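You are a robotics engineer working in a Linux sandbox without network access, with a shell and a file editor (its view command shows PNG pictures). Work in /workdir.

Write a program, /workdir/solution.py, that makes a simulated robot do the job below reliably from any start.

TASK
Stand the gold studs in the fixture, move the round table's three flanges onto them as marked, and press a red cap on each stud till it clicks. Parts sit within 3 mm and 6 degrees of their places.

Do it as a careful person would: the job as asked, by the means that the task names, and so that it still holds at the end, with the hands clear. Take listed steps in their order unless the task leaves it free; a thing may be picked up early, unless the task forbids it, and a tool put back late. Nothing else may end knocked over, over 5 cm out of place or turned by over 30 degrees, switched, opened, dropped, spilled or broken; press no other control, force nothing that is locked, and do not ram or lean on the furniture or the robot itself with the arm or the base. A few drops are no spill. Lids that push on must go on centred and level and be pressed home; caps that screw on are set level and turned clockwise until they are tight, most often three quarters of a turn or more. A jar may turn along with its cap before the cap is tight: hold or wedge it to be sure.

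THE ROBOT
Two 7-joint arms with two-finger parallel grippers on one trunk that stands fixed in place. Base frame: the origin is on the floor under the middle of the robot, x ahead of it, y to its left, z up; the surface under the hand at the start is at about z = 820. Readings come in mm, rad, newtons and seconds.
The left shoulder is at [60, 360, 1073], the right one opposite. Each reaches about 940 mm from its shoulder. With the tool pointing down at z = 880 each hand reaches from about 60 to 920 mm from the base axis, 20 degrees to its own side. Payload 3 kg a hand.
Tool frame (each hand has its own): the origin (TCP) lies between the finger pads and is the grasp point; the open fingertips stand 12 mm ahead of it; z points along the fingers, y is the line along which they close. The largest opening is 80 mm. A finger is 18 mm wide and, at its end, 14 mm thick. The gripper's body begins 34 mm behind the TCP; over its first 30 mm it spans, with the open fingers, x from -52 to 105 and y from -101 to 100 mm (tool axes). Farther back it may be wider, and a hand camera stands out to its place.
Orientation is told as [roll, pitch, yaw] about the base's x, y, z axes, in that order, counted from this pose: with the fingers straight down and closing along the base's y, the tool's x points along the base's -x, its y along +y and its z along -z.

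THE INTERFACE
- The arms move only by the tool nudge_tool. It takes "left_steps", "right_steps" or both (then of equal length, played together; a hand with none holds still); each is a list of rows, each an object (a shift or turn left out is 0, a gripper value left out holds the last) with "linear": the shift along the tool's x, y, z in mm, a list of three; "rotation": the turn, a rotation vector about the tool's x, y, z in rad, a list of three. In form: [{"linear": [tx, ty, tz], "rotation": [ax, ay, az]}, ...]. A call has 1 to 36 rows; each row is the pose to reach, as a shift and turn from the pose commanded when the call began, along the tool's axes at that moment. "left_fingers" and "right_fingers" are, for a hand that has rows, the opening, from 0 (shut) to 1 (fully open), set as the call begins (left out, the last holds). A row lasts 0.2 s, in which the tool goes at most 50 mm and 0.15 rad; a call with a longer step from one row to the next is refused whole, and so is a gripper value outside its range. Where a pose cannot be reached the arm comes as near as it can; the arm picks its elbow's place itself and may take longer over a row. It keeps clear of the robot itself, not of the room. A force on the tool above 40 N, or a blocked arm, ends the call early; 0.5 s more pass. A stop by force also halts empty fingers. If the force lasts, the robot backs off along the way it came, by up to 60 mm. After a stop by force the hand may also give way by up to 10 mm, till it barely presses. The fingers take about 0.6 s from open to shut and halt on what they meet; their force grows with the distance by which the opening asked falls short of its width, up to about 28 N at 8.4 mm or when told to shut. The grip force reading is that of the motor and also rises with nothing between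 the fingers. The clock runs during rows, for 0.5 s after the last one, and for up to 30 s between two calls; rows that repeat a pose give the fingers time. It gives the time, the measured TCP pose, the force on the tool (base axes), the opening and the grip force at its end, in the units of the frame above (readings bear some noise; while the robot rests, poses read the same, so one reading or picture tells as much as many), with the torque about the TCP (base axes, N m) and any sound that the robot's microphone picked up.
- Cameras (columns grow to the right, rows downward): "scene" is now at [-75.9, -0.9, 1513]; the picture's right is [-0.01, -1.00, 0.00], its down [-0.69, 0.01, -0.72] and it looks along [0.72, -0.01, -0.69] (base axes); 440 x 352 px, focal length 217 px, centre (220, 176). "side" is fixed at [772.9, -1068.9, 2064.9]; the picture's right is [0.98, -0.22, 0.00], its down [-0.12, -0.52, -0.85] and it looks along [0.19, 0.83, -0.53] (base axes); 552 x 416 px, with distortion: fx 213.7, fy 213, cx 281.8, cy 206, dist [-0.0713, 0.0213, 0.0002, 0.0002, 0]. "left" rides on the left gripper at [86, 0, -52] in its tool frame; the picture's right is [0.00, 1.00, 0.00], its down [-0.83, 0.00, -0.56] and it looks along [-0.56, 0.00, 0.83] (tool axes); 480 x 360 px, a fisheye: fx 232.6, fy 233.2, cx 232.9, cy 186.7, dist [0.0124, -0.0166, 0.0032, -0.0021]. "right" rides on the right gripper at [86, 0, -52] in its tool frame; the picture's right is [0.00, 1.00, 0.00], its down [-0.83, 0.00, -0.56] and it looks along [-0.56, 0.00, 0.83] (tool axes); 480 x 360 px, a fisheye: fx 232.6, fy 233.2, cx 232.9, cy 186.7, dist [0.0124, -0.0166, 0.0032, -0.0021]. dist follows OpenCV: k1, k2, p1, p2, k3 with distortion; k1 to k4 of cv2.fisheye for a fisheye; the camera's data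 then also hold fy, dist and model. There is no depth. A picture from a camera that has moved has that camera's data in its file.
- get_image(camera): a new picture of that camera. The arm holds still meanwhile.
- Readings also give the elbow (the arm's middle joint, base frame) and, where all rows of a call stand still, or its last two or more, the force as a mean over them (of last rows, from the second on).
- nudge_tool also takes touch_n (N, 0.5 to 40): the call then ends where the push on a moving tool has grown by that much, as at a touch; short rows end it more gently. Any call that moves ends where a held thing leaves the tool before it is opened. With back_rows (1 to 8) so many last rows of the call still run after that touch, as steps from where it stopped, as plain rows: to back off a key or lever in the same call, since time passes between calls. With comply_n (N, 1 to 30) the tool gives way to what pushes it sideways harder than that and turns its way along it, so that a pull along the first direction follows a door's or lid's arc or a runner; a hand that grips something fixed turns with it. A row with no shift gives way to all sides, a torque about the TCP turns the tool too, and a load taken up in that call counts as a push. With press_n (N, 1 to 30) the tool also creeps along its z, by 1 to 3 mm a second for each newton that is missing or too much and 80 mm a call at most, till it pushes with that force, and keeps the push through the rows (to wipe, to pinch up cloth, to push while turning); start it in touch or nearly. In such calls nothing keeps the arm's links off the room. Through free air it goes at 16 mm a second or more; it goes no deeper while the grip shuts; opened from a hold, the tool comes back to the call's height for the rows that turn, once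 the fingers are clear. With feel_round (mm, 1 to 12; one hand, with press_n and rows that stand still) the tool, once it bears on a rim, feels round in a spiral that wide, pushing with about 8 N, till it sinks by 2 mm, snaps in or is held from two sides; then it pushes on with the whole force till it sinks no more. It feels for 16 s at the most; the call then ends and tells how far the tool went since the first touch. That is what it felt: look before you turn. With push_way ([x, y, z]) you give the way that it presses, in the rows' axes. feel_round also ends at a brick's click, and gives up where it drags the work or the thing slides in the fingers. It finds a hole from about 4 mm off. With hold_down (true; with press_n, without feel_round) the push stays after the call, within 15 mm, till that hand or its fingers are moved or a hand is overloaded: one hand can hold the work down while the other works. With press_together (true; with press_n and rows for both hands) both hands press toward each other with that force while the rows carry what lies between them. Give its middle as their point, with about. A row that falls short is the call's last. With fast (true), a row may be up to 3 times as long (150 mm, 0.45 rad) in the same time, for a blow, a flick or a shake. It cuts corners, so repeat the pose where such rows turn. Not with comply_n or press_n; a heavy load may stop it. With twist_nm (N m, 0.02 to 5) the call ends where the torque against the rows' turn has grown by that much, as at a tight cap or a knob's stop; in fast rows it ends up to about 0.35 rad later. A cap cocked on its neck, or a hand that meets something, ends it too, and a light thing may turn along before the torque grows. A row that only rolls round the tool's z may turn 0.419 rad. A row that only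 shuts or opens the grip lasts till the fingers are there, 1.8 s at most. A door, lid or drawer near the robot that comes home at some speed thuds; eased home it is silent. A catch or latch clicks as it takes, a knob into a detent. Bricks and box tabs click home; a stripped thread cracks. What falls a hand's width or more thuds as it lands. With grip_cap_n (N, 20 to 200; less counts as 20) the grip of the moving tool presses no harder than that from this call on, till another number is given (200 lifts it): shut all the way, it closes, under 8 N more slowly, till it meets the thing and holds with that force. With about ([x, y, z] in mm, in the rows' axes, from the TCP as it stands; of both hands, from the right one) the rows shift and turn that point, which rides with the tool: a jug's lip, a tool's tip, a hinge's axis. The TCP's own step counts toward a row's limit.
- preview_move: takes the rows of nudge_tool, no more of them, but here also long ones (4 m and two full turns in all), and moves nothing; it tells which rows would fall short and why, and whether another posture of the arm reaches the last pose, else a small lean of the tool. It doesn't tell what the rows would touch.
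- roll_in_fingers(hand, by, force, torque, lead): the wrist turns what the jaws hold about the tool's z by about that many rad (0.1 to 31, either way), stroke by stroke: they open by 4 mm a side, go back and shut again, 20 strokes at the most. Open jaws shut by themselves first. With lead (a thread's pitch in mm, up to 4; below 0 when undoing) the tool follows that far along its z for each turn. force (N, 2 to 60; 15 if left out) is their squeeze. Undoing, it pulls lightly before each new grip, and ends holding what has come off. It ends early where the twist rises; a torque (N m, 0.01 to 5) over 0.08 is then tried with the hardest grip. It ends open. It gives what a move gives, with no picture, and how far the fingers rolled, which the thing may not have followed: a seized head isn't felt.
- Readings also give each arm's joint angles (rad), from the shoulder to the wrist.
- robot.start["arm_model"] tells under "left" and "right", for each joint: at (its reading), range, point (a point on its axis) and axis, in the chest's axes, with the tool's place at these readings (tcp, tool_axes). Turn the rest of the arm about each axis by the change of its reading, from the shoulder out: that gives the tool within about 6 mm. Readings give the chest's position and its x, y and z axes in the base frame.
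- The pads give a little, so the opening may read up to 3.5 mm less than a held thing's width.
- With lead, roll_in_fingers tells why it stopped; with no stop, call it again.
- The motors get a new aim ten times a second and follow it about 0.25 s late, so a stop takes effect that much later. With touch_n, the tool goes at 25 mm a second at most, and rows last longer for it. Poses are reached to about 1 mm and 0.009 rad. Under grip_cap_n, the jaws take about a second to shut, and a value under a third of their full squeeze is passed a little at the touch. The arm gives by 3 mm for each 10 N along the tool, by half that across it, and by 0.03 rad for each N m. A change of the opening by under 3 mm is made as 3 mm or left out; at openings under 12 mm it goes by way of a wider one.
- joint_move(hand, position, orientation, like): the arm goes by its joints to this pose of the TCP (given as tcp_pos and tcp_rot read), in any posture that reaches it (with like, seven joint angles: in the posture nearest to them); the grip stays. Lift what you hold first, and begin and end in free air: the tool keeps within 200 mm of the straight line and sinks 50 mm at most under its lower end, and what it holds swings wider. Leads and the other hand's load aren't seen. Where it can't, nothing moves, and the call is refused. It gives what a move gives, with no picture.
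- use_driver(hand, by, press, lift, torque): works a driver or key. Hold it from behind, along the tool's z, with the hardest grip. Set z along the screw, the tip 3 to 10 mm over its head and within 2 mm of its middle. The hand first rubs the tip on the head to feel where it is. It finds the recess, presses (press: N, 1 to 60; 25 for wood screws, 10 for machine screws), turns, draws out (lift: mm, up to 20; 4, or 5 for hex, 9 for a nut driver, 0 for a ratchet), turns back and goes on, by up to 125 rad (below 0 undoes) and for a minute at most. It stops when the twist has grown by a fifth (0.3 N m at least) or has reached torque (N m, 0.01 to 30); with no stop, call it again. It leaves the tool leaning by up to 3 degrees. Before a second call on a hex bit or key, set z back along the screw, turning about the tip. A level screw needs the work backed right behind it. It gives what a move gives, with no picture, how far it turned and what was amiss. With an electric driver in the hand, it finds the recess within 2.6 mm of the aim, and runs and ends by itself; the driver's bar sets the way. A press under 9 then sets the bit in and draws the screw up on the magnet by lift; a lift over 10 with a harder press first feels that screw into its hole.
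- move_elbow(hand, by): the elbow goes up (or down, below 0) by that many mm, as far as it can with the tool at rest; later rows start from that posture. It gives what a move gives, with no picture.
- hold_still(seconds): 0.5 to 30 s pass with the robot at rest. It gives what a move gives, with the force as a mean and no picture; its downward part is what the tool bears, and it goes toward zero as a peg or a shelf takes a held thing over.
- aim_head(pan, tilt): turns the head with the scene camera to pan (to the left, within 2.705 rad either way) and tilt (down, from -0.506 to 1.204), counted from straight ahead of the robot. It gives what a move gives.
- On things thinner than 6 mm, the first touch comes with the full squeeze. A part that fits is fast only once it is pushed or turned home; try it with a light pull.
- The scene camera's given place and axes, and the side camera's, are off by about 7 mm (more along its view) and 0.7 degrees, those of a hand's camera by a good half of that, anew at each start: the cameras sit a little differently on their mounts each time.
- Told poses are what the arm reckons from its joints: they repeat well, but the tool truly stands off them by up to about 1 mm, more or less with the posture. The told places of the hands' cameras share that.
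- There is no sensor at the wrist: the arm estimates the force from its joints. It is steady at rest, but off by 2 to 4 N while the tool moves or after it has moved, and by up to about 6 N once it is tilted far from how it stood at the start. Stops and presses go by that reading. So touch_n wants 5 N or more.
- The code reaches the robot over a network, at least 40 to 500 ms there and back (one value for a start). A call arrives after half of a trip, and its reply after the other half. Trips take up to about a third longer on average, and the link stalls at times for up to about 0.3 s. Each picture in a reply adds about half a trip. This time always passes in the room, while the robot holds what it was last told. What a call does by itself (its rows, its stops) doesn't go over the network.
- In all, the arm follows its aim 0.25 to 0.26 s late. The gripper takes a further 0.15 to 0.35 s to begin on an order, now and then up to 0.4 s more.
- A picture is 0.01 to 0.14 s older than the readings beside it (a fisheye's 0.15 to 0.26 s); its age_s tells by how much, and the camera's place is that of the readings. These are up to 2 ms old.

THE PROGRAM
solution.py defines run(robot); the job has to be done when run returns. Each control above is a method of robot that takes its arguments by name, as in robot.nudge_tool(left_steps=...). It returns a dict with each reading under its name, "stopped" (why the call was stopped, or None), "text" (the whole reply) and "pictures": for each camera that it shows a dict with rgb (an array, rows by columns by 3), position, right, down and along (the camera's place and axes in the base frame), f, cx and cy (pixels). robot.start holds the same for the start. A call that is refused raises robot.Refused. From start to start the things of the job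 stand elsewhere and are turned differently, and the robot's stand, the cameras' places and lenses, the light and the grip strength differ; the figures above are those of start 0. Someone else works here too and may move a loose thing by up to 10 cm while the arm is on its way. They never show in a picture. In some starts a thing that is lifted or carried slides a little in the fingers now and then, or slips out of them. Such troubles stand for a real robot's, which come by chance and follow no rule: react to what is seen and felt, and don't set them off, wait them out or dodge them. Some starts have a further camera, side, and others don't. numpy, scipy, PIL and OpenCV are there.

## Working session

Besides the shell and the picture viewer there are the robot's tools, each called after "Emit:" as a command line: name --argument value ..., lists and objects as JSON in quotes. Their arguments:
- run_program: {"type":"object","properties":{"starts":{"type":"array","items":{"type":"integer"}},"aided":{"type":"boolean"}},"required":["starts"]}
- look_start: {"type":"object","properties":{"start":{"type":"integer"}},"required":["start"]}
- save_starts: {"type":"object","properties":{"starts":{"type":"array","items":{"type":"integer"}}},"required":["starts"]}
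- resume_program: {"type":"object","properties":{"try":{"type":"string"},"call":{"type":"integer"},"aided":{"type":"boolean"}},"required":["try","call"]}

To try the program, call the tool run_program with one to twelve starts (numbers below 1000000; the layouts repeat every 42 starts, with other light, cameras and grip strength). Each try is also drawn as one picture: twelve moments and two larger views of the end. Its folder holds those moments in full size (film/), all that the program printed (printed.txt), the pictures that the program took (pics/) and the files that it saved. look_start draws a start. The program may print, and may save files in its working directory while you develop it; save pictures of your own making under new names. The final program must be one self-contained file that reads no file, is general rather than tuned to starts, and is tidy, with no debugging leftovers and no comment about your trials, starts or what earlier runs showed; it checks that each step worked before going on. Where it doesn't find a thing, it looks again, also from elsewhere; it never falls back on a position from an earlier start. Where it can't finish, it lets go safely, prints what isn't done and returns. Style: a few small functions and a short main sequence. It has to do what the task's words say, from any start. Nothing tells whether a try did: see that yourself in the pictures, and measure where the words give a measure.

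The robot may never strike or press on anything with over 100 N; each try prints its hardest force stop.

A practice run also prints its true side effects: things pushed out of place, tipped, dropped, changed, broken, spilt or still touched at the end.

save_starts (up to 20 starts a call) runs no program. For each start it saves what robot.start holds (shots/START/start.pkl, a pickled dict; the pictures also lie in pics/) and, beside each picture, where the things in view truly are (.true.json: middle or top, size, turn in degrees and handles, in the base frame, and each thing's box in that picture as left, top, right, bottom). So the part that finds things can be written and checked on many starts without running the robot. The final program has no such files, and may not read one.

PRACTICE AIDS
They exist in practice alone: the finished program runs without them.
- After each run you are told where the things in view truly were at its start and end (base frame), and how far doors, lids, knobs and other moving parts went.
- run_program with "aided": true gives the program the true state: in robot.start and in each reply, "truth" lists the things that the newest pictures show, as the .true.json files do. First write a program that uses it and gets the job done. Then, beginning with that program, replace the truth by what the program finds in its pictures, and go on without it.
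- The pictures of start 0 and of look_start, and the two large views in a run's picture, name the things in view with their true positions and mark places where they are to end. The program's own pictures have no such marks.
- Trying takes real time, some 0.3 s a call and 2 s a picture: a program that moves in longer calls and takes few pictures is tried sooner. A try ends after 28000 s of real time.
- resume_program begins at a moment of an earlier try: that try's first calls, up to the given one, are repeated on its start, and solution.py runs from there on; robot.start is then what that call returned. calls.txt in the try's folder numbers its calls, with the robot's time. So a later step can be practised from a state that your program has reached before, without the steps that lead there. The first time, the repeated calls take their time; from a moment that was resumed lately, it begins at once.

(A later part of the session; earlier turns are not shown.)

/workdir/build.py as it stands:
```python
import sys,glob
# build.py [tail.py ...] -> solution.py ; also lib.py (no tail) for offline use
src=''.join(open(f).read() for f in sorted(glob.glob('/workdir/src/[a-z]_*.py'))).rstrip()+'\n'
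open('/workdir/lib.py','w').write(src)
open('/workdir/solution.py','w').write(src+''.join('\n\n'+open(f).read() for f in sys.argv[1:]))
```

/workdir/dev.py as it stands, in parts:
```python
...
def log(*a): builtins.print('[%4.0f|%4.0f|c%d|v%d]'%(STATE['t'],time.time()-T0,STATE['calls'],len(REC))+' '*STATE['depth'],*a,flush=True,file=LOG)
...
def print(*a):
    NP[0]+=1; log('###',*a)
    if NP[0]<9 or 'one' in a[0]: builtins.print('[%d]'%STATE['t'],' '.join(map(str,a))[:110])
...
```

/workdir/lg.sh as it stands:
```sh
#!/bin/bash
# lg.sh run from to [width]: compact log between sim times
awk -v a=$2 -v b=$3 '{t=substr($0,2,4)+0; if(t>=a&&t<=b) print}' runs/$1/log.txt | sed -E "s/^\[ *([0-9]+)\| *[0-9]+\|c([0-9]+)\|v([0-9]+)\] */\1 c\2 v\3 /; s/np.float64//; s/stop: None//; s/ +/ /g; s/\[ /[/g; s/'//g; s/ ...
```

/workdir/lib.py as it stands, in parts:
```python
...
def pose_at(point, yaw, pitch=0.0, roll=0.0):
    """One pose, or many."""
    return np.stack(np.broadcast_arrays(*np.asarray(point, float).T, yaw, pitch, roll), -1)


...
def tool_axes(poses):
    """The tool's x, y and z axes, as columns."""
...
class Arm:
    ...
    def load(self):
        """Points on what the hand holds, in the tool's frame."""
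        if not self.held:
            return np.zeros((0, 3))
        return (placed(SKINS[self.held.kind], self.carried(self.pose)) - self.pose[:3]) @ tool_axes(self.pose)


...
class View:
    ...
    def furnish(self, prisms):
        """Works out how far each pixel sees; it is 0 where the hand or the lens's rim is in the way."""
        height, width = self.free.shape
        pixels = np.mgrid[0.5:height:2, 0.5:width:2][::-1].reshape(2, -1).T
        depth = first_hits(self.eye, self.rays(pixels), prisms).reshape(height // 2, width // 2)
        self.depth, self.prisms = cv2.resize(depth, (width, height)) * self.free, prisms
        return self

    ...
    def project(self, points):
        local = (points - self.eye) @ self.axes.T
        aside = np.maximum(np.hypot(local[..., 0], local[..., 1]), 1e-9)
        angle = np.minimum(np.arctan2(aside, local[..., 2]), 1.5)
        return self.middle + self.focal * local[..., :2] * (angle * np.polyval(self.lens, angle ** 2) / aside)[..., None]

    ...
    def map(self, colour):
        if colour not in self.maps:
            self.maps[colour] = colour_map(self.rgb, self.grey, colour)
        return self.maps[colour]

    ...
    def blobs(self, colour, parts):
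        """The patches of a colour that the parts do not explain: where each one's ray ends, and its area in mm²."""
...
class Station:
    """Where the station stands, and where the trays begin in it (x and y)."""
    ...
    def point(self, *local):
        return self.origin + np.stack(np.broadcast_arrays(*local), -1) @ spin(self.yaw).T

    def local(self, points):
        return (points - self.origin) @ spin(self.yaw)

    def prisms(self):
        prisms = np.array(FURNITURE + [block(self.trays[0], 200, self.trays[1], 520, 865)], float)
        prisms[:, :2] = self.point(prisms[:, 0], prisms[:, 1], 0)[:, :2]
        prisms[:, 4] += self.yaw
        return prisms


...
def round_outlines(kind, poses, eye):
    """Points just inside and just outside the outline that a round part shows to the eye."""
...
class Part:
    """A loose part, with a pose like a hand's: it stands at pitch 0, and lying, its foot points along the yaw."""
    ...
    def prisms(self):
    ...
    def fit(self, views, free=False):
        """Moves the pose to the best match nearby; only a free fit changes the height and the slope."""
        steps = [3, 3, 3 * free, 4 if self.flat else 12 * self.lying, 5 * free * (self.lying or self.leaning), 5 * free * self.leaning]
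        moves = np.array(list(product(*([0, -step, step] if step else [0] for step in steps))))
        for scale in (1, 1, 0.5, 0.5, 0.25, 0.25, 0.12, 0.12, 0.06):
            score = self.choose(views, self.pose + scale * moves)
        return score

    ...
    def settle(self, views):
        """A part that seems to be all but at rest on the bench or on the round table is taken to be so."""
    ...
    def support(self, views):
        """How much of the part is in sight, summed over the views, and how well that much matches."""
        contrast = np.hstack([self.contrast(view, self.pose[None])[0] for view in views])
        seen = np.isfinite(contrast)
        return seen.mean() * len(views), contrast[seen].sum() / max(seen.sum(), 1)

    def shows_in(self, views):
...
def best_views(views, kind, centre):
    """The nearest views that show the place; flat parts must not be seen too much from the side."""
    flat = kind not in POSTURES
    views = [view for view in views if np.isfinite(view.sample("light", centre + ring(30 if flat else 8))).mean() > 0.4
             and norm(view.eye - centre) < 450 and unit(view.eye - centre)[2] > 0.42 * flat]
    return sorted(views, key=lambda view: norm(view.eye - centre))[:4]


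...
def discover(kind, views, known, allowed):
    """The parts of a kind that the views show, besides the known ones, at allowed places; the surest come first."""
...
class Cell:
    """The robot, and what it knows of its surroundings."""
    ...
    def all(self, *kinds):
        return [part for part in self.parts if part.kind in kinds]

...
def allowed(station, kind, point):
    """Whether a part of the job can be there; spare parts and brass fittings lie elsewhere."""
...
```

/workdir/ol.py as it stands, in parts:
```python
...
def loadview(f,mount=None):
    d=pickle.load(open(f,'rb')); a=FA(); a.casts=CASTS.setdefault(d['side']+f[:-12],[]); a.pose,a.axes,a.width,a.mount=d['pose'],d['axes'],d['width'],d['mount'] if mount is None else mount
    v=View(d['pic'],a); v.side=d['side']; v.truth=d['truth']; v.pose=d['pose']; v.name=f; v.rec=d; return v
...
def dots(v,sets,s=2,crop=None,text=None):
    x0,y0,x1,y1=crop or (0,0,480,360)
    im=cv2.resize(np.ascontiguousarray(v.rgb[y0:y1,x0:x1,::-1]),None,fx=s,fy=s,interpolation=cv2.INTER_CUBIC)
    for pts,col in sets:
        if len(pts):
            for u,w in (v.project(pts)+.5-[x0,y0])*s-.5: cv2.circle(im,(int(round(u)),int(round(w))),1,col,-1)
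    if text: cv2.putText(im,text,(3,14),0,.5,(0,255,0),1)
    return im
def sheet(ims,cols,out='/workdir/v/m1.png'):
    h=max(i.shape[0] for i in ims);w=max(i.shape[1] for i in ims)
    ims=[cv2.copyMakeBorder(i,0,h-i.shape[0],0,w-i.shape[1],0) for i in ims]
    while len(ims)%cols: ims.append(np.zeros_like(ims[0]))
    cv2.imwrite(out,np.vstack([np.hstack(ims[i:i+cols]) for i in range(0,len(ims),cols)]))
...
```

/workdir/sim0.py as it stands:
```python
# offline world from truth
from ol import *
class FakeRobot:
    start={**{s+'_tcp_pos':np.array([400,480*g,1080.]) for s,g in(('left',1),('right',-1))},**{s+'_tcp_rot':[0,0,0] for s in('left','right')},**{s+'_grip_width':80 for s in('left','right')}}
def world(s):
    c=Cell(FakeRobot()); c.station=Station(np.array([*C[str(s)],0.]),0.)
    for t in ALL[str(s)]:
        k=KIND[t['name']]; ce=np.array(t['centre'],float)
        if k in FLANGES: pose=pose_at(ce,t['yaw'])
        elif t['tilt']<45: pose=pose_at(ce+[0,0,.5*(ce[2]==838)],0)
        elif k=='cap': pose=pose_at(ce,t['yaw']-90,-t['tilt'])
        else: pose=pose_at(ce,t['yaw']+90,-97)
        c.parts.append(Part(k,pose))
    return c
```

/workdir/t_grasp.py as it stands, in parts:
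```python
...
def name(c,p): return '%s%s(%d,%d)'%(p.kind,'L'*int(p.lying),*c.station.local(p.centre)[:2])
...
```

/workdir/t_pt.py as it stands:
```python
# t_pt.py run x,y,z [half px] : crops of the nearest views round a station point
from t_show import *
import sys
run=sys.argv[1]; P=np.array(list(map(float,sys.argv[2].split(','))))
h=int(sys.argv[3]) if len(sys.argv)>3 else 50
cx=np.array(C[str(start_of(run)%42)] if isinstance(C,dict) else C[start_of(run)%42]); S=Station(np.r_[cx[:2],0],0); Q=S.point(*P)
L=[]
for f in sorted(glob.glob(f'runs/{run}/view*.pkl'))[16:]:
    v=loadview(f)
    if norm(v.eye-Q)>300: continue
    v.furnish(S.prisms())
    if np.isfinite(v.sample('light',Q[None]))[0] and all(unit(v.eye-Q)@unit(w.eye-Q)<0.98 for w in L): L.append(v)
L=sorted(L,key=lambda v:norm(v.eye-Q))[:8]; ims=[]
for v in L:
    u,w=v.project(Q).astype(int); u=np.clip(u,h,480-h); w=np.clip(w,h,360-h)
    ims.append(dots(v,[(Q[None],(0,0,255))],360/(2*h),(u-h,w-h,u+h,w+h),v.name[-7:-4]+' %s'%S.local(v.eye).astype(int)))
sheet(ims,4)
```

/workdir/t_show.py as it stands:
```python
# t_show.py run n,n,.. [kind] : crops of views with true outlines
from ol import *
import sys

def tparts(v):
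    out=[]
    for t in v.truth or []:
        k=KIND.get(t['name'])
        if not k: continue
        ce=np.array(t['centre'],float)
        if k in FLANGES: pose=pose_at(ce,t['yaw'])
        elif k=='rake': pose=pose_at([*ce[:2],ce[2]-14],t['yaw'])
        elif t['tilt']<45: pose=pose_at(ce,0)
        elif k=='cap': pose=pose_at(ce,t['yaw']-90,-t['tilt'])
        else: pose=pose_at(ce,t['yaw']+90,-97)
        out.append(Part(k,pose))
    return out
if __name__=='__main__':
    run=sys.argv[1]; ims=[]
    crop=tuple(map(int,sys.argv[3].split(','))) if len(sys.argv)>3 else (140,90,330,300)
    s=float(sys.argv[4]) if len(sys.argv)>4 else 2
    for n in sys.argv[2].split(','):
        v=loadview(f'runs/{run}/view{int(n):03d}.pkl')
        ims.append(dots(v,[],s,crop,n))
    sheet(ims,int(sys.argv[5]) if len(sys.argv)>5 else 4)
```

```bash
cd /workdir && ./lg.sh 034_start182 1060 1238 150 | grep -vE "tidy .* (1.4|2.4) $|nudge . \{f" | head -60; python t_pt.py 034_start182 -200,-151,830 40
```

```text
1063 c676 v99 confirm cap[-199. -149.6 827. -6.7 -90. ] sup 0.62 0.84 err [1.7 1.2 -3. ] tyaw -109.0 tilt 105
1063 c676 v99 shove cap[-199. -149.6 827. -6.7 -90. ] 20 
1071 c682 v100 confirm cap[-200.1 -153.7 827. 2.3 -90. ] sup 1.00 0.84 err [0.5 -2.9 -3. ] tyaw -109.0 tilt 105
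1071 c682 v100 shove cap[-200.1 -153.7 827. 2.3 -90. ] 20 
1079 c688 v101 confirm cap[-198.1 -149.4 827. -11.9 -90. ] sup 0.65 0.88 err [2.6 1.4 -3. ] tyaw -109.0 tilt 105
1079 c688 v101 shove cap[-198.1 -149.4 827. -11.9 -90. ] 20 
1088 c694 v102 confirm cap[-200.1 -153.7 827. 3.1 -90. ] sup 1.00 0.84 err [0.5 -2.9 -3. ] tyaw -109.0 tilt 105
1088 c694 v102 shove cap[-200.1 -153.7 827. 3.1 -90. ] 20 
1096 c700 v103 confirm cap[-197.9 -149.6 827. -11.8 -90. ] sup 0.65 0.85 err [2.8 1.2 -3. ] tyaw -109.0 tilt 105
1096 c700 v103 shove cap[-197.9 -149.6 827. -11.8 -90. ] 20 
1104 c706 v104 confirm cap[-200. -153.7 827. 3.2 -90. ] sup 1.00 0.83 err [0.7 -2.9 -3. ] tyaw -109.0 tilt 105
1104 c706 v104 shove cap[-200. -153.7 827. 3.2 -90. ] 20 
1113 c712 v105 confirm cap[-198.2 -149.6 827. -11. -90. ] sup 0.65 0.88 err [2.4 1.2 -3. ] tyaw -109.0 tilt 105
1113 c712 v105 shove cap[-198.2 -149.6 827. -11. -90. ] 20 
1121 c718 v106 confirm cap[-200.3 -153.7 827. 3.2 -90. ] sup 1.00 0.85 err [0.3 -2.9 -3. ] tyaw -109.0 tilt 105
1121 c718 v106 shove cap[-200.3 -153.7 827. 3.2 -90. ] 20 
1129 c724 v107 confirm cap[-198.2 -149.6 827. -10.3 -90. ] sup 0.65 0.85 err [2.4 1.2 -3. ] tyaw -109.0 tilt 105
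1129 c724 v107 shove cap[-198.2 -149.6 827. -10.3 -90. ] 20 
1138 c730 v108 confirm cap[-200.3 -153.5 827. 2.4 -90. ] sup 1.00 0.84 err [0.3 -2.7 -3. ] tyaw -109.0 tilt 105
1138 c730 v108 shove cap[-200.3 -153.5 827. 2.4 -90. ] 20 
1146 c736 v109 confirm cap[-198.3 -149.2 827. -13.3 -90. ] sup 0.62 0.87 err [2.4 1.6 -3. ] tyaw -109.0 tilt 105
1146 c736 v109 shove cap[-198.3 -149.2 827. -13.3 -90. ] 20 
1154 c742 v110 confirm cap[-200.5 -153.7 827. 0.2 -90. ] sup 1.00 0.83 err [0.1 -2.9 -3. ] tyaw -109.0 tilt 105
1154 c742 v110 shove cap[-200.5 -153.7 827. 0.2 -90. ] 20 
1162 c748 v111 confirm cap[-198.5 -149.4 827. -8.8 -90. ] sup 0.65 0.84 err [2.2 1.4 -3. ] tyaw -109.0 tilt 105
1162 c748 v111 shove cap[-198.5 -149.4 827. -8.8 -90. ] 20 
1171 c754 v112 confirm cap[-200.5 -154. 827. 4. -90. ] sup 1.00 0.85 err [0.1 -3.3 -3. ] tyaw -109.0 tilt 105
1171 c754 v112 shove cap[-200.5 -154. 827. 4. -90. ] 20 
1179 c760 v113 confirm cap[-198.1 -149.7 827. -10.2 -90. ] sup 0.65 0.86 err [2.5 1. -3. ] tyaw -109.0 tilt 105
1179 c760 v113 shove cap[-198.1 -149.7 827. -10.2 -90. ] 20 
1188 c766 v114 confirm cap[-200.2 -153.9 827. 5.5 -90. ] sup 1.00 0.83 err [0.5 -3.1 -3. ] tyaw -109.0 tilt 105
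1188 c766 v114 shove cap[-200.2 -153.9 827. 5.5 -90. ] 20 
1196 c772 v115 confirm cap[-197.8 -149.4 827. -12.4 -90. ] sup 0.65 0.87 err [2.9 1.4 -3. ] tyaw -109.0 tilt 105
1196 c772 v115 shove cap[-197.8 -149.4 827. -12.4 -90. ] 20 
1204 c778 v116 confirm cap[-200.4 -153.9 827. 2.6 -90. ] sup 1.00 0.86 err [0.2 -3.1 -3. ] tyaw -109.0 tilt 105
1204 c778 v116 shove cap[-200.4 -153.9 827. 2.6 -90. ] 20 
1212 c784 v117 confirm cap[-197.8 -149.4 827. -9.4 -90. ] sup 0.65 0.85 err [2.9 1.4 -3. ] tyaw -109.0 tilt 105
1212 c784 v117 shove cap[-197.8 -149.4 827. -9.4 -90. ] 20 
1221 c790 v118 confirm cap[-200.2 -153.9 827. 4.1 -90. ] sup 1.00 0.84 err [0.5 -3.1 -3. ] tyaw -109.0 tilt 105
1221 c790 v118 shove cap[-200.2 -153.9 827. 4.1 -90. ] 20 
1229 c796 v119 confirm cap[-197.8 -149.7 827. -9.5 -90. ] sup 0.65 0.85 err [2.9 1. -3. ] tyaw -109.0 tilt 105
1229 c796 v119 shove cap[-197.8 -149.7 827. -9.5 -90. ] 20 
1238 c802 v120 confirm cap[-200.4 -153.6 827. 0.4 -90. ] sup 1.00 0.83 err [0.3 -2.9 -3. ] tyaw -109.0 tilt 105
1238 c802 v120 shove cap[-200.4 -153.6 827. 0.4 -90. ] 20 
```

View /workdir/v/m1.png

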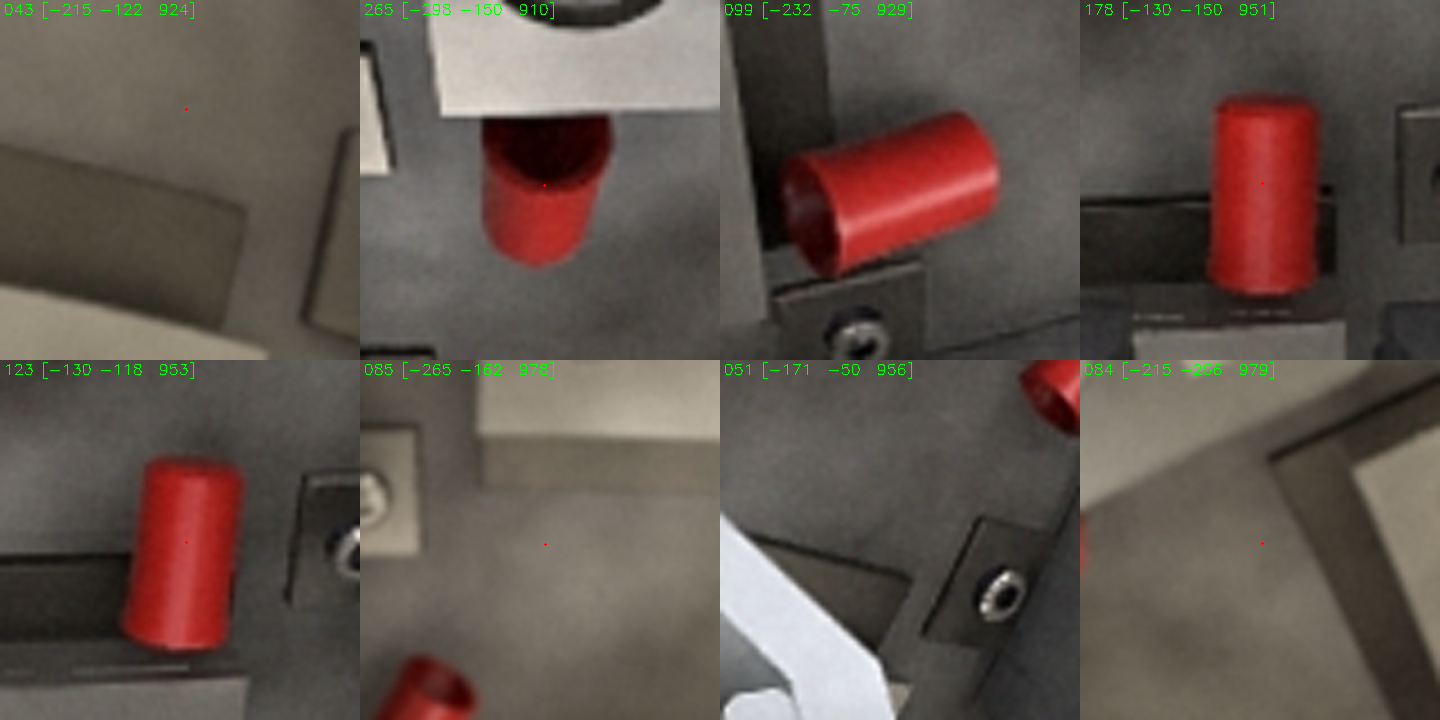

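```bash
cd /workdir && cat > hl.sh <<'EOF'
#!/bin/bash
# hl.sh run t0 t1: headline log
awk -v a=$2 -v b=$3 '{t=substr($0,2,4)+0; if(t>=a&&t<=b) print}' runs/$1/log.txt | grep -E "^\[[^]]*\] *(###|seat_stud|lay_fl|cap_stud|press_home|grasp|sweep|return_rake|fetch_rake|inspect|find_rake|SHORT)" | sed -E "s/^\[ *([0-9]+)\| *[0-9]+\|c([0-9]+)\|v([0-9]+)\] */\1 c\2 v\3 /; s/ +/ /g; s/\[ /[/g; s/\.[0-9]*//g" | cut -c1-${4:-110}
EOF
chmod +x hl.sh; ./hl.sh 034_start208 1400 2700
```

```text
1420 c788 v113 grasp right stud[-186 -56 838 0 0 ] [628 218 850 10 -33 0 ] 10 
1440 c798 v114 return_rake 
1452 c809 v116 grasp right rake[-339 -258 823 -59 0 ] [452 56 844 149 0 0 ] 10 
1468 c815 v116 SHORT right at [468 -186 896 -69 -0 0 ] goal [484 -232 885 -69 -0 0 ] rows 20 from [469 -91 897
1468 c815 v116 ### Setback: a rake has slipped out
1480 c825 v118 find_rake 
1518 c854 v124 ### Setback: a rake was not made out
1553 c884 v130 ### Setback: a rake was not made out
1572 c899 v133 grasp right rake[-345 -417 823 76 0 ] [459 -186 844 -57 18 0 ] 10 
1590 c909 v134 return_rake 
1597 c915 v135 grasp right rake[-340 -236 823 167 0 ] [520 28 844 32 0 0 ] 10 
1619 c926 v136 seat_stud stud[-176 -467 838 0 0 ] 
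1633 c934 v137 grasp left stud[-174 -467 838 0 0 ] [640 -193 847 0 0 0 ] 10 
1642 c938 v137 ### Setback: a stud has slipped out
1660 c954 v140 grasp left stud[-178 -436 827 272 -97 ] [636 -161 837 4 -12 0 ] 40 
1702 c973 v142 grasp right stud[-339 -455 827 119 -97 ] [479 -188 836 118 -30 0 ] 10 
1720 c983 v143 seat_stud stud[-431 -500 838 0 0 ] 
1735 c991 v144 grasp left stud[-430 -500 838 0 0 ] [384 -225 847 0 0 0 ] 10 
1758 c1002 v145 seat_stud stud[-429 -347 838 -60 0 ] 
1767 c1008 v146 grasp left stud[-428 -346 838 -60 0 ] [386 -71 847 30 0 0 ] 10 
1788 c1019 v147 seat_stud stud[-430 -191 838 -0 0 ] 
1796 c1025 v148 grasp left stud[-429 -191 838 -0 0 ] [385 83 847 -0 0 0 ] 10 
1816 c1036 v149 seat_stud stud[-384 -169 838 60 0 ] 
1824 c1042 v150 grasp left stud[-384 -170 838 60 0 ] [431 105 847 -60 0 0 ] 10 
1843 c1052 v151 seat_stud stud[-384 -126 838 120 0 ] 
1850 c1058 v152 grasp left stud[-384 -126 838 120 0 ] [430 148 847 0 0 0 ] 10 
1868 c1068 v153 seat_stud stud[-386 -301 838 89 0 ] 
1876 c1074 v154 grasp left stud[-385 -300 838 89 0 ] [429 -25 847 30 0 0 ] 10 
1893 c1084 v155 inspect 
1924 c1108 v161 lay_flange blue[-384 336 823 88 0 ] 
1932 c1114 v162 grasp left blue[-384 336 823 88 0 ] [403 612 833 -91 0 0 ] 17 
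1953 c1125 v163 press_home blue[-240 -100 844 89 -0] 
1965 c1131 v163 lay_flange brass[-338 -368 823 -2 0 ] 
1972 c1137 v164 grasp left brass[-338 -368 823 -1 0 ] [477 -66 833 -182 0 0 ] 17 
1995 c1148 v165 press_home brass[-240 150 844 90 0] 
2020 c1165 v167 grasp left copper[30 111 892 144 0 ] [830 364 905 -35 -6 0 ] 17 
2042 c1175 v168 lay_flange copper[-385 334 823 88 0 ] 
2047 c1181 v169 grasp left copper[-385 334 823 88 0 ] [403 610 833 -92 0 0 ] 17 
2066 c1191 v170 press_home copper[-240 25 844 90 -0] 
2078 c1197 v170 inspect 
2115 c1222 v176 cap_stud cap[-428 -279 832 390 0 ] 
2123 c1228 v177 grasp left cap[-428 -278 832 390 0 ] [386 -3 841 -30 0 0 ] 14 
2148 c1238 v177 cap_stud cap[-430 -432 832 119 0 ] 
2157 c1244 v178 grasp left cap[-429 -431 832 119 0 ] [385 -156 841 -90 0 0 ] 14 
2182 c1254 v178 cap_stud cap[-427 -390 832 -360 0 ] 
2189 c1260 v179 grasp left cap[-427 -389 832 -360 0 ] [387 -114 841 -90 0 0 ] 14 
2213 c1270 v179 cap_stud cap[-430 -236 832 150 0 ] 
2220 c1276 v180 grasp left cap[-430 -235 832 150 0 ] [384 39 841 -120 0 0 ] 14 
2241 c1285 v180 cap_stud cap[-384 -497 832 90 0 ] 
2250 c1291 v181 grasp left cap[-383 -497 832 90 0 ] [431 -222 841 -120 0 0 ] 14 
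2272 c1301 v181 cap_stud cap[-430 -146 832 149 0 ] 
2278 c1307 v182 grasp left cap[-430 -146 832 149 0 ] [384 128 841 -60 0 0 ] 14 
2299 c1316 v182 inspect 
2691 c1589 v243 ### Setback: not all parts were found (cap)
```

View /workdir/runs/034_start208/film.png

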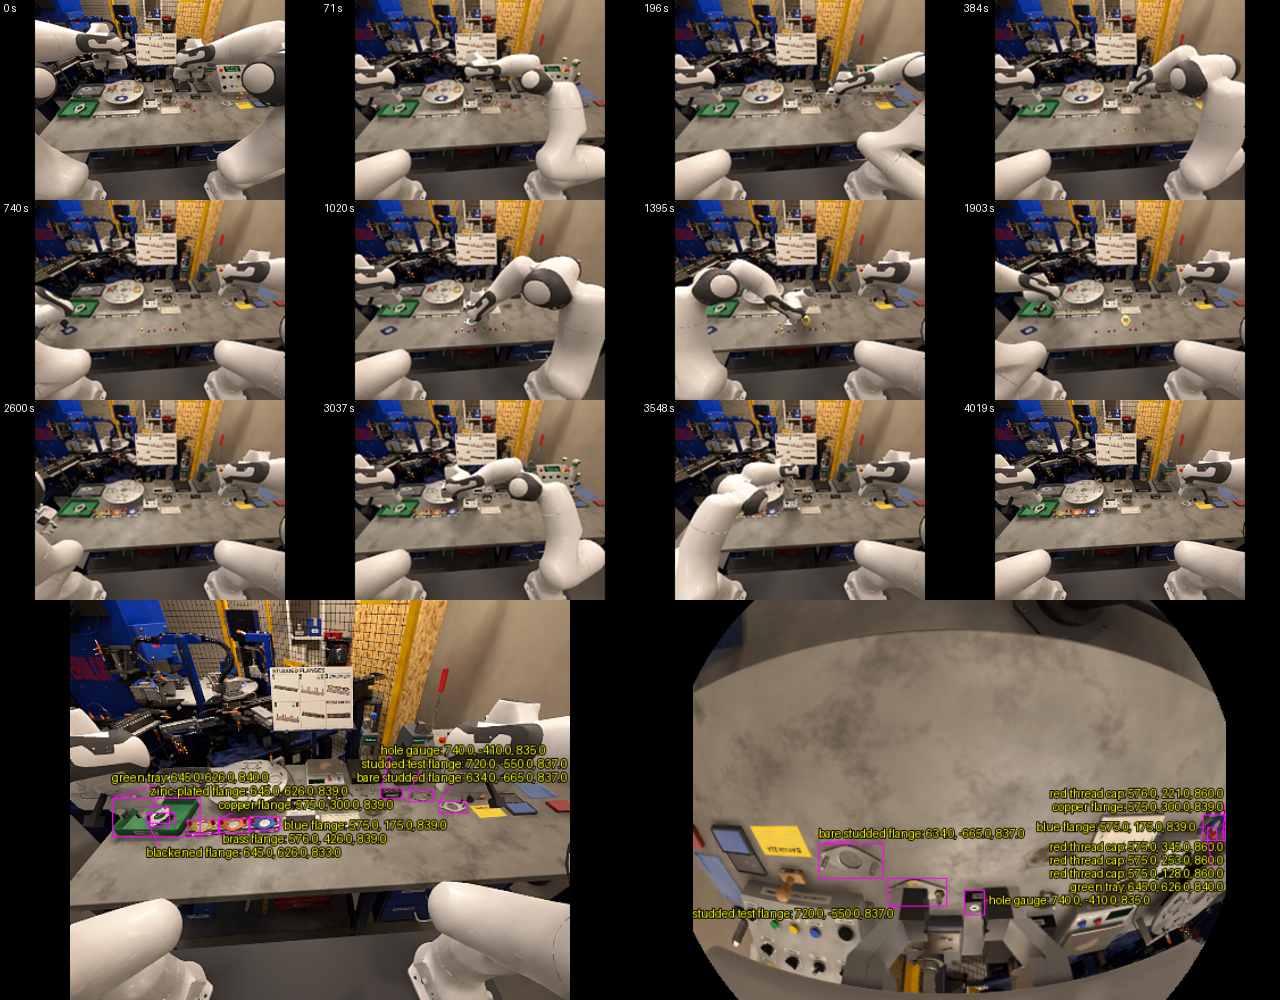

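```bash
cd /workdir && awk '{t=substr($0,2,4)+0; if(t>=2115&&t<=2345) print}' runs/034_start208/log.txt | grep -E "review|press_n|###" | sed -E "s/^\[ *([0-9]+)\| *[0-9]+\|c([0-9]+)\|v([0-9]+)\] */\1 c\2 v\3 /; s/ +/ /g; s/\[ /[/g; s/stud\[[^]]*\]//g; s/(brass|copper|blue)\[[^]]*\]//g" | cut -c1-330; python t_show.py 034_start208 182,183,184,185,186,187 0,0,480,360 1 3
```

```text
2115 c1222 v176 review 2 lacking [] cap[-428.8 -279.3 832. 390.4 0. ] cap[-430.9 -236.7 832. 150. 0. ] cap[-430.5 -146.4 832. 149.5 0. ]        
2144 c1236 v177 nudge l {'press_n': 20} @ [-239.6 195.8 867.8] F [-4. 0.3 20.2] w 13.2 stop: None snap 
2178 c1252 v178 nudge l {'press_n': 20} @ [-239.2 104.2 868.5] F [-5.7 1.9 18.9] w 13.2 stop: None snap 
2209 c1268 v179 nudge l {'press_n': 20} @ [-239.4 70.6 868.5] F [-4.8 5.5 17.8] w 13.2 stop: None snap 
2237 c1283 v180 nudge l {'press_n': 20} @ [-240.1 -20.9 868.2] F [-3.9 2.2 18.8] w 13.2 stop: None snap 
2269 c1299 v181 nudge l {'press_n': 20} @ [-239.8 -53.4 868.1] F [-2.8 4.5 20.1] w 13.2 stop: None snap 
2295 c1314 v182 nudge l {'press_n': 20} @ [-239. -146.2 868.3] F [-3.1 4. 20.4] w 13.2 stop: None snap 
2307 c1324 v184 review 2 lacking ['cap']         cap[-239.3 104. 860. 89.8 0.3] cap[-239.8 70.4 860.4 -480. -0. ] cap[-240.4 -21.4 860. 240.3 0.2] cap[-240. -54. 860. 120. -0.]
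2319 c1332 v186 review 2 lacking ['cap']          cap[-238.1 104.4 860. 89.8 0.3] cap[-238.7 70.8 860.4 -480. -0. ] cap[-239.8 -21.8 860. 240.3 0.2] cap[-238.7 -53.2 859.8 120. -0. ] cap[-239.6 -146.6 860. 179.9 0.2]
2330 c1340 v188 review 2 lacking ['cap']         cap[-238.1 104.4 860. 89.8 0.3] cap[-239.5 70.4 860.4 -480. -0. ] cap[-240.7 -21.6 861. 240.3 0.2] cap[-238.3 -53.2 859.8 120. -0. ] cap[-239. -146.6 860. 179.9 0.2]
2339 c1348 v190 review 2 lacking ['cap']        cap[-238.1 104.4 860. 89.8 0.3] cap[-239.5 70.4 860.4 -480. -0. ] cap[-240.2 -22.2 861.2 240.3 0.2] cap[-238.7 -54. 860.4 120. -0. ] cap[-238.8 -147.5 858.7 179.9 0.2]
```

View /workdir/v/m1.png

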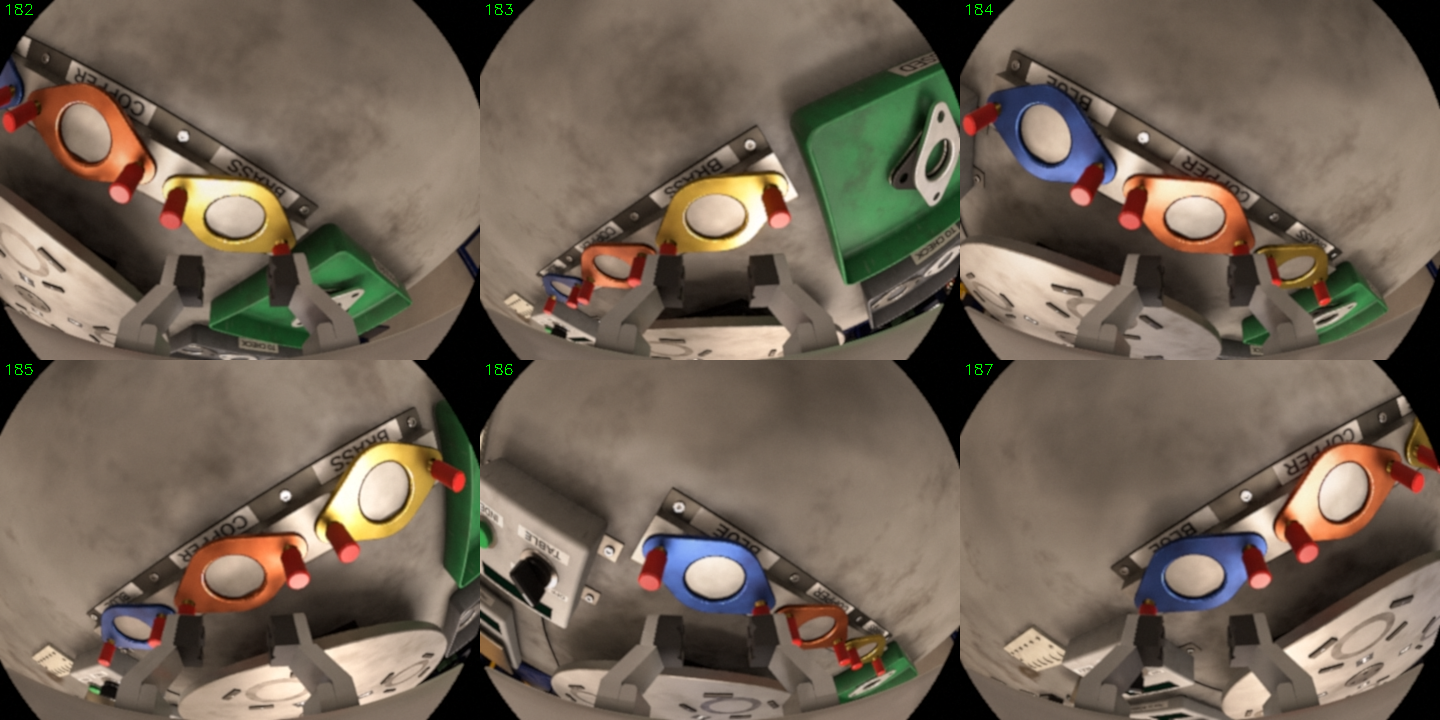

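```bash
cd /workdir && python build.py >/dev/null; cat > t_st.py <<'EOF'
from t_show import *
from sim0 import FakeRobot
def state(run,call):
    fs=sorted(glob.glob(f'runs/{run}/state*.pkl')); f=[f for f in fs if int(f[-8:-4])<=call][-1]
    d=pickle.load(open(f,'rb')); c=Cell(FakeRobot()); c.__dict__.update(d['cell']); c.station=Station(*d['station']); c.station.trays=d.get('trays',(-300,215)); c.parts=[Part(*p) for p in d['parts']]
    c.rake=next((p for p in c.parts if p.kind=='rake'),None)
    for a,(m,b,p,o) in zip(c.arms,d['arms']): a.mount,a.bias,a.opening,a.pose,a.axes=m,b,o,p,tool_axes(p)
    return c
def views(c,run,*ns): return [loadview(f'runs/{run}/view{n:03d}.pkl').furnish(c.station.prisms()) for n in ns]
def nm(c,p): return '%s%s'%(p.kind,np.r_[c.station.local(p.centre),p.pose[3:]].round(1))
EOF
cat > t_x.py <<'EOF'
from t_st import *
run='034_start208'; c=state(run,1316); print(c.station.trays)
V=views(c,run,182,183)
p=[p for p in c.all('cap') if c.station.local(p.centre)[1]>150][0]
print(nm(c,p),[p.support([v]) for v in V])
near=[view for view in best_views(V, p.kind, p.centre) if norm(view.eye - p.centre) < 270]; print(len(near))
p.fit(near,free=len(near)>1); print(nm(c,p),p.support(near)); p.settle(near); print(nm(c,p),p.support(near),p.shows_in(near),p.glimpsed)
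c.parts.remove(p)
V=views(c,run,183,185,188,189,190,191)
for v in V:
    for spot,area in v.blobs('red',c.parts): print(v.name[-7:],c.station.local(spot),area,allowed(c.station,'cap',spot))
print([nm(c,q) for q in discover('cap',V[:2],c.parts,lambda *a: allowed(c.station,*a))])
EOF
python t_x.py
```

```text
(np.float64(-278.0), np.float64(221.0))
cap[-240.   196.   860.   269.6    0.3    0. ] [(np.float64(0.125), np.float64(0.4552720069885254)), (np.float64(1.0), np.float64(0.2864735841751099))]
1
cap[-238.7  195.4  860.   269.6    0.3    0. ] (np.float64(1.0), np.float64(0.3073286533355713))
cap[-238.7  195.4  860.   269.6    0.3    0. ] (np.float64(1.0), np.float64(0.3073286533355713)) False False
185.pkl [-215.2   220.72  851.18] 36.740611716498925 True
189.pkl [  18.19 -394.78  864.96] 233.09095031358203 False
[]
```

```bash
cd /workdir && cat > t_x.py <<'EOF'
from t_st import *
run='034_start208'; c=state(run,1316)
for n in range(0,182,4): loadview(f'runs/{run}/view{n:03d}.pkl')
V=views(c,run,182,183,185,187); ims=[]; maps=[]
for v,y in zip(V,(104,196,196,-21)):
    P=c.station.point(-240,y,860); u,w=v.project(P).astype(int); h=35; u=np.clip(u,h,480-h)
    p=Part('cap',pose_at(P,0)); print(v.grey,v.rgb[w,u],v.map('red')[w,u],p.support([v]))
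    ims.append(dots(v,[(round_outlines('cap',p.pose[None],v.eye)[0],(0,255,0))],5,(u-h,w-h,u+h,w+h)))
    m=(v.map('red')[w-h:w+h,u-h:u+h]*255).astype(np.uint8); maps.append(cv2.cvtColor(cv2.resize(m,None,fx=5,fy=5),cv2.COLOR_GRAY2BGR))
sheet(ims+maps,4)
EOF
python t_x.py
```

```text
[115.5  100.    84.25] [97 21 11] 0.96282244 (np.float64(1.0), np.float64(0.5891974925994873))
[117.28 105.98  88.25] [102  29  10] 0.5087977 (np.float64(1.0), np.float64(0.27646331787109374))
[126.5  108.75  93.75] [103  22  13] 0.99380904 (np.float64(0.95), np.float64(0.7838438937538549))
[119.25 103.    90.  ] [97 19 13] 1.0 (np.float64(1.0), np.float64(0.779958438873291))
```

View /workdir/v/m1.png

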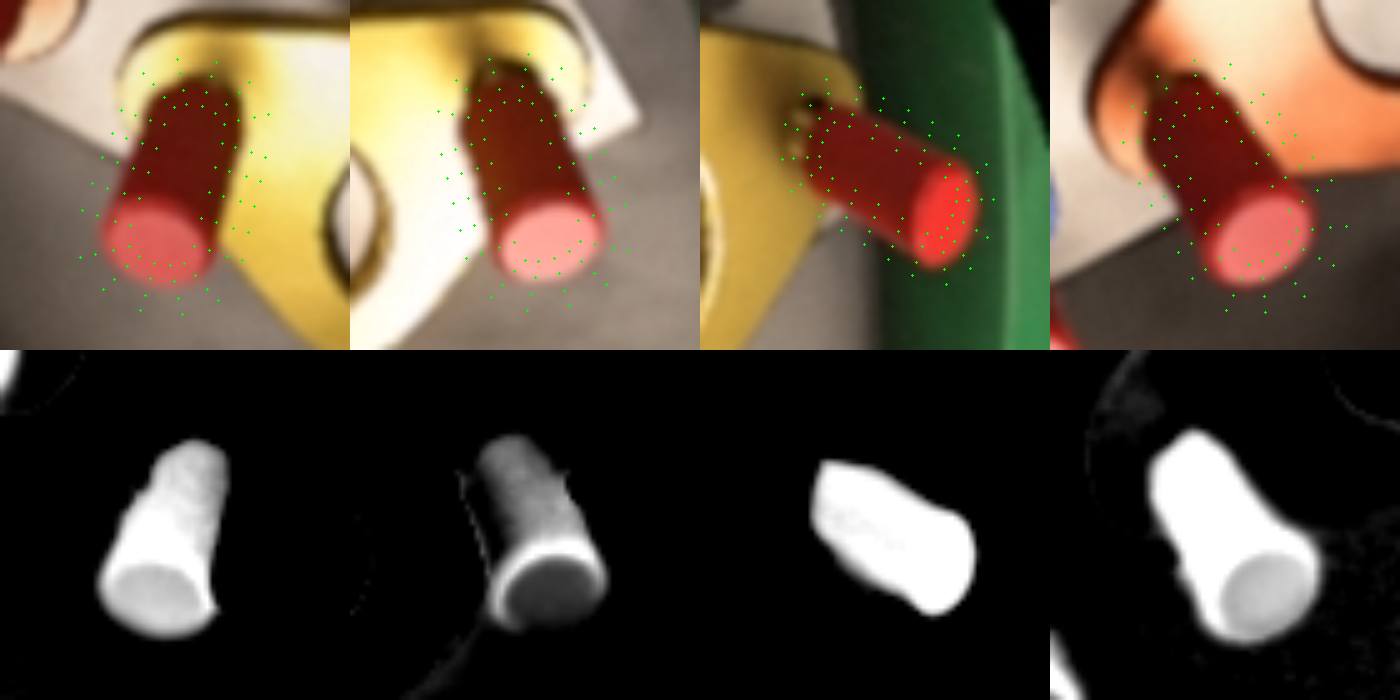

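```bash
cd /workdir && ./lg.sh 034_start208 1480 1572 150 | grep -E "confirm|review|###|tidy|pick" | cut -c1-150; echo; for r in 208 198 184; do grep -E "40 N|above|blocked|backs|force on the tool (was|rose|is)" runs/034_start$r/log.txt | cut -c1-220 | head -5; done; grep -h "stop: " runs/034_*/log.txt | sed -E 's/.*stop: //; s/row [0-9]+/row N/; s/\((left|right) hand\)//' | cut -c1-60 | sort | uniq -c | sort -rn | head
```

```text
1480 c825 v118 review 2 lacking [] stud[-176.2 -467.6 838.5 0. 0. ] cap[-428.6 -279.5 832. 390.4 0. ] stud[-431. -500.4 838.5 0.3 0. ] cap[-430.1 -431
1491 c833 v120 tidy brass[-338.3 -368.5 823. -1.3 0. ] 2.4 
1491 c833 v120 tidy brass[-338.3 -368.5 823. -1.3 0. ] 1.4 
1491 c833 v120 tidy rake[-347.2 -416.6 823. 80.7 0. ] 1.4 
1501 c839 v121 confirm rake[-345.9 -417.6 823. 79. 0. ] sup 0.74 1.25 err [0.9 2.5 -19. ] tyaw -101.0 tilt 5
1506 c844 v122 confirm rake[-345.6 -417.9 823. 77.2 0. ] sup 0.75 1.09 err [1.2 2.1 -19. ] tyaw -101.0 tilt 5
1511 c849 v123 confirm rake[-346.1 -417.8 823. 80. 0. ] sup 0.85 1.25 err [0.7 2.3 -19. ] tyaw -101.0 tilt 5
1518 c854 v124 confirm rake[-349.7 -415. 823. 82.3 0. ] sup 1.00 0.84 err [-2.9 5.1 -19. ] tyaw -101.0 tilt 5
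1518 c854 v124 ### Setback: a rake was not made out
1529 c864 v126 review 2 lacking [] stud[-176. -467. 838.5 0. 0. ] stud[-430.8 -500.4 838.5 0.3 0. ] cap[-429.9 -431.8 832. 119.7 0. ] stud[-429.4 -346
1529 c864 v126 tidy brass[-338.5 -368.1 823. -1.3 0. ] 2.4 
1529 c864 v126 tidy brass[-338.5 -368.1 823. -1.3 0. ] 1.4 
1529 c864 v126 tidy rake[-349.7 -415. 823. 82.3 0. ] 1.4 
1536 c869 v127 confirm rake[-346.5 -416.9 823. 79.5 0. ] sup 0.85 1.20 err [0.3 3.2 -19. ] tyaw -101.0 tilt 5
1543 c874 v128 confirm rake[-343.3 -417.4 823. 77.3 0. ] sup 1.00 1.02 err [3.5 2.7 -19. ] tyaw -101.0 tilt 5
1548 c879 v129 confirm rake[-343.7 -415.2 823. 73.8 0. ] sup 1.00 0.97 err [3.1 4.9 -19. ] tyaw -101.0 tilt 5
1553 c884 v130 confirm rake[-344.8 -417. 823. 77.3 0. ] sup 1.00 0.92 err [2. 3. -19.] tyaw -101.0 tilt 5
1553 c884 v130 ### Setback: a rake was not made out
1565 c894 v132 review 2 lacking [] cap[-428.8 -279.3 832. 390.4 0. ] stud[-431. -500.2 838.5 0.3 0. ] cap[-430.1 -432.2 832. 119.7 0. ] stud[-429.6 -3
1565 c894 v132 tidy brass[-338.1 -368.7 823. -2. 0. ] 2.4 
1565 c894 v132 tidy brass[-338.1 -368.7 823. -2. 0. ] 1.4 
1565 c894 v132 tidy rake[-344.8 -417. 823. 77.3 0. ] 1.4 
1572 c899 v133 confirm rake[-345.2 -417. 823. 76.8 0. ] sup 1.00 1.00 err [1.6 3. -19. ] tyaw -101.0 tilt 5

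   2936 None  
     96 stopped in row N : the force on the tool changed by as muc  
     77 stopped in row N : the force on the tool changed by as much 
     66 None snap 
     49 stopped in row N : the force on the tool changed by as mu  
     12 stopped in row N : the held thing left the tool; the comman 
     10 stopped in row N : the held thing left the tool; the comma  
      7 stopped in row N : it sank and bears again, or is held from 
      5 stopped in row N : the held thing left the tool; the comm  
      4 stopped in row N : the force on the tool passed its limit a 
```

```bash
cd /workdir && ./lg.sh 034_start209 1590 1612 170; echo ...; ./hl.sh 034_start209 1606 2200; echo; ./lg.sh 034_start206 2320 2440 150 | grep -v "{f:"
```

```text
1592 c983 v137 nudge l {touch_n: 7} @ [-427.6 -389.5 842.1] F [3. 0.6 0.2] w 28.4 
1593 c984 v137 nudge l {f: 0.0} @ [-427.1 -389.7 842.2] F [3.2 0.6 -0.1] w 13.0 
1594 c985 v137 set_aside left 
1602 c988 v137 nudge l {touch_n: 6} @ [-390.5 -310.5 836.7] F [-0.2 -1. -0.1] w 13.0 
1604 c989 v137 nudge l {f: 0.35} @ [-390.4 -311. 836.8] F [-0.4 -1.3 -0.5] w 28.1 
1606 c992 v138 confirm cap[-391.8 -308.1 832. 599.8 0. ] sup 1.00 0.74 err [3.2 5. 5. ] tyaw -30.0 tilt 90
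1606 c992 v138 ### Setback: a cap was out of the left hands reach
1606 c992 v138 recover 
1609 c994 v138 look_round [424.6 -35.4 840. ] 
...
1606 c992 v138 ### Setback: a cap was out of the left hand's reach
1617 c1002 v140 inspect 
1648 c1026 v146 cap_stud cap[-430 -500 832 300 0 ] 
1655 c1032 v147 grasp left cap[-430 -499 832 300 0 ] [384 -224 841 -30 0 0 ] 14 
1678 c1042 v147 cap_stud cap[-428 -433 832 359 0 ] 
1685 c1048 v148 grasp left cap[-428 -434 832 359 0 ] [386 -159 841 0 0 0 ] 14 
1706 c1058 v148 SHORT left at [574 379 888 59 0 0 ] goal [575 379 897 59 0 0 ] rows 3 from [575 379 877 59 0 0
1706 c1058 v148 cap_stud cap[-371 117 832 0 0 ] 
1729 c1075 v151 grasp left cap[-371 113 832 180 180 ] [443 390 841 -120 -30 0 ] 14 
1746 c1085 v152 ### Setback: a cap was out of the left hand's reach
1757 c1095 v154 inspect 
1786 c1119 v160 cap_stud cap[-430 -168 832 509 0 ] 
1792 c1125 v161 grasp left cap[-432 -168 832 509 0 ] [382 106 841 -30 0 0 ] 14 
1801 c1130 v161 SHORT left at [445 297 883 -73 -0 0 ] goal [574 345 898 -90 0 0 ] rows 22 from [391 131 883 -3
1801 c1130 v161 ### Setback: a cap has slipped out
1834 c1153 v165 grasp right cap[-399 -38 827 43 -90 ] [411 232 836 43 -30 0 ] 14 
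1851 c1163 v166 inspect 
1883 c1189 v172 cap_stud cap[-384 -127 832 329 0 ] 
1889 c1195 v173 grasp left cap[-384 -126 832 329 0 ] [430 148 841 -30 0 0 ] 14 
1908 c1204 v173 cap_stud cap[-392 -309 832 599 0 ] 
1914 c1210 v174 grasp left cap[-393 -309 832 599 0 ] [421 -34 841 -90 0 0 ] 14 
1921 c1214 v174 ### Setback: the fingers missed a cap
1937 c1229 v177 grasp left cap[-367 -371 827 61 -90 ] [447 -96 834 -118 6 0 ] 14 
1974 c1252 v180 grasp right cap[-386 -301 827 300 -90 ] [428 -26 833 119 0 0 ] 14 
2005 c1270 v182 grasp left cap[-386 -369 827 240 -90 ] [431 -88 836 -120 -30 0 ] 14 
2022 c1280 v183 inspect 
2052 c1304 v189 cap_stud cap[-430 332 832 300 0 ] 
2061 c1310 v190 grasp left cap[-430 332 832 300 0 ] [384 607 841 -30 0 0 ] 14 
2094 c1320 v190 SHORT left at [572 254 894 59 -0 0 ] goal [574 253 899 60 -0 0 ] rows 1 from [574 253 899 60 -
2094 c1320 v190 ### Setback: a cap does not go over its stud; it may be upside down
2120 c1338 v193 inspect 
2149 c1362 v199 cap_stud cap[-427 -192 832 0 0 ] 
2155 c1368 v200 grasp left cap[-428 -192 832 0 0 ] [386 82 841 -30 0 0 ] 14 
2175 c1378 v200 SHORT left at [573 254 890 59 -0 0 ] goal [574 254 899 59 -0 0 ] rows 3 from [575 253 878 60 -
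2175 c1378 v200 cap_stud cap[-431 -324 832 239 0 ] 
2181 c1384 v201 grasp left cap[-431 -325 832 239 0 ] [383 -50 841 30 0 0 ] 14 
2200 c1393 v201 cap_stud cap[-386 328 832 299 0 ] 

2326 c1349 v193 confirm cap[-428.4 -455.1 832. 29.6 0. ] sup 1.00 0.86 err [-0.3 -0.1 0. ] tyaw 44.0 tilt 0
2326 c1349 v193 grasp left cap[-428.4 -455.1 832. 29.6 0. ] [485.7 -130.1 841. 30. 0. 0. ] 14.0 
2329 c1350 v193 nudge l {touch_n: 7} @ [-427.9 -455.1 840.2] F [-1.1 0.8 1.1] w 28.2 
2343 c1356 v193 nudge l {touch_n: 6} @ [-238.4 104.6 889.8] F [-3. 0.2 -0.1] w 13.3 stop: stopped in row 6 (left hand): the force on the tool changed 
2344 c1357 v193 nudge l {touch_n: 6} @ [-238.7 104.5 889.8] F [-4.3 -0.2 0. ] w 13.3 stop: stopped in row 3 (left hand): the force on the tool changed
2362 c1358 v193 nudge l {press_n: 8, feel_round: 3} @ [-239.4 102.2 890.3] F [-0.9 4.7 7.1] w 13.3 time_s: 2361.5
2363 c1359 v193 SHORT left at [675. 428.2 893.5 60.8 0.3 0. ] goal [677.1 429.2 898.6 60. 0.1 0. ] rows 1 from [677.1 429.2 898.6 60. 0.1 0. ] joints 
2363 c1359 v193 ### Setback: a cap does not go over its stud; it may be upside down
2363 c1359 v193 recover 
2364 c1360 v193 set_aside left 
2371 c1363 v193 nudge l {touch_n: 6} @ [-384.5 -15.4 840.5] F [-3.2 1.5 0.6] w 13.3 
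2375 c1367 v194 confirm cap[-384.8 -16.2 832. 60.5 0. ] sup 1.00 0.97 err [-0.3 -1.4 0. ] tyaw 75.0 tilt 0
2376 c1368 v194 look_round [531. 309.5 840. ] 
2385 c1376 v196 review 2 lacking [] cap[-428.5 226.8 832. 89.9 0. ] stud[-241. 195.2 851.6 -90. 0.3] stud[-241.1 103.5 851. -59.5 0.1] stud[-240.4 70.
2385 c1376 v196 inspect 
2395 c1384 v198 review 2 lacking [] cap[-428.7 228.1 832. 89.9 0. ] stud[-241. 195.2 851.6 -90. 0.3] stud[-241.1 103.5 851. -59.5 0.1] stud[-240.4 70.
2405 c1392 v200 review 2 lacking [] cap[-431.1 -236. 832. 150.4 0. ] cap[-428.7 228.1 832. 89.9 0. ] stud[-241. 195.2 851.6 -90. 0.3] stud[-241.1 103.
2415 c1400 v202 review 2 lacking [] cap[-430.1 -324. 832. 360.4 0. ] cap[-431.1 -236. 832. 150.4 0. ] stud[-241.1 103.5 851. -59.5 0.1] stud[-240.4 70
2415 c1400 v202 cap_stud cap[-430.6 -409.8 832. 120.4 0. ] 
2422 c1406 v203 confirm cap[-431.1 -409.3 832. 120.4 0. ] sup 1.00 0.96 err [-0.9 -0.3 0. ] tyaw 80.0 tilt 0
2422 c1406 v203 grasp left cap[-431.1 -409.3 832. 120.4 0. ] [483.1 -84.3 841. -30. 0. 0. ] 14.0 
2426 c1407 v203 nudge l {touch_n: 7} @ [-431.1 -410.2 840.9] F [-1.6 1.4 2.1] w 28.2 
2440 c1413 v203 nudge l {touch_n: 6} @ [-240. 103.6 869.5] F [-1.2 1.1 3.8] w 13.3 
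```

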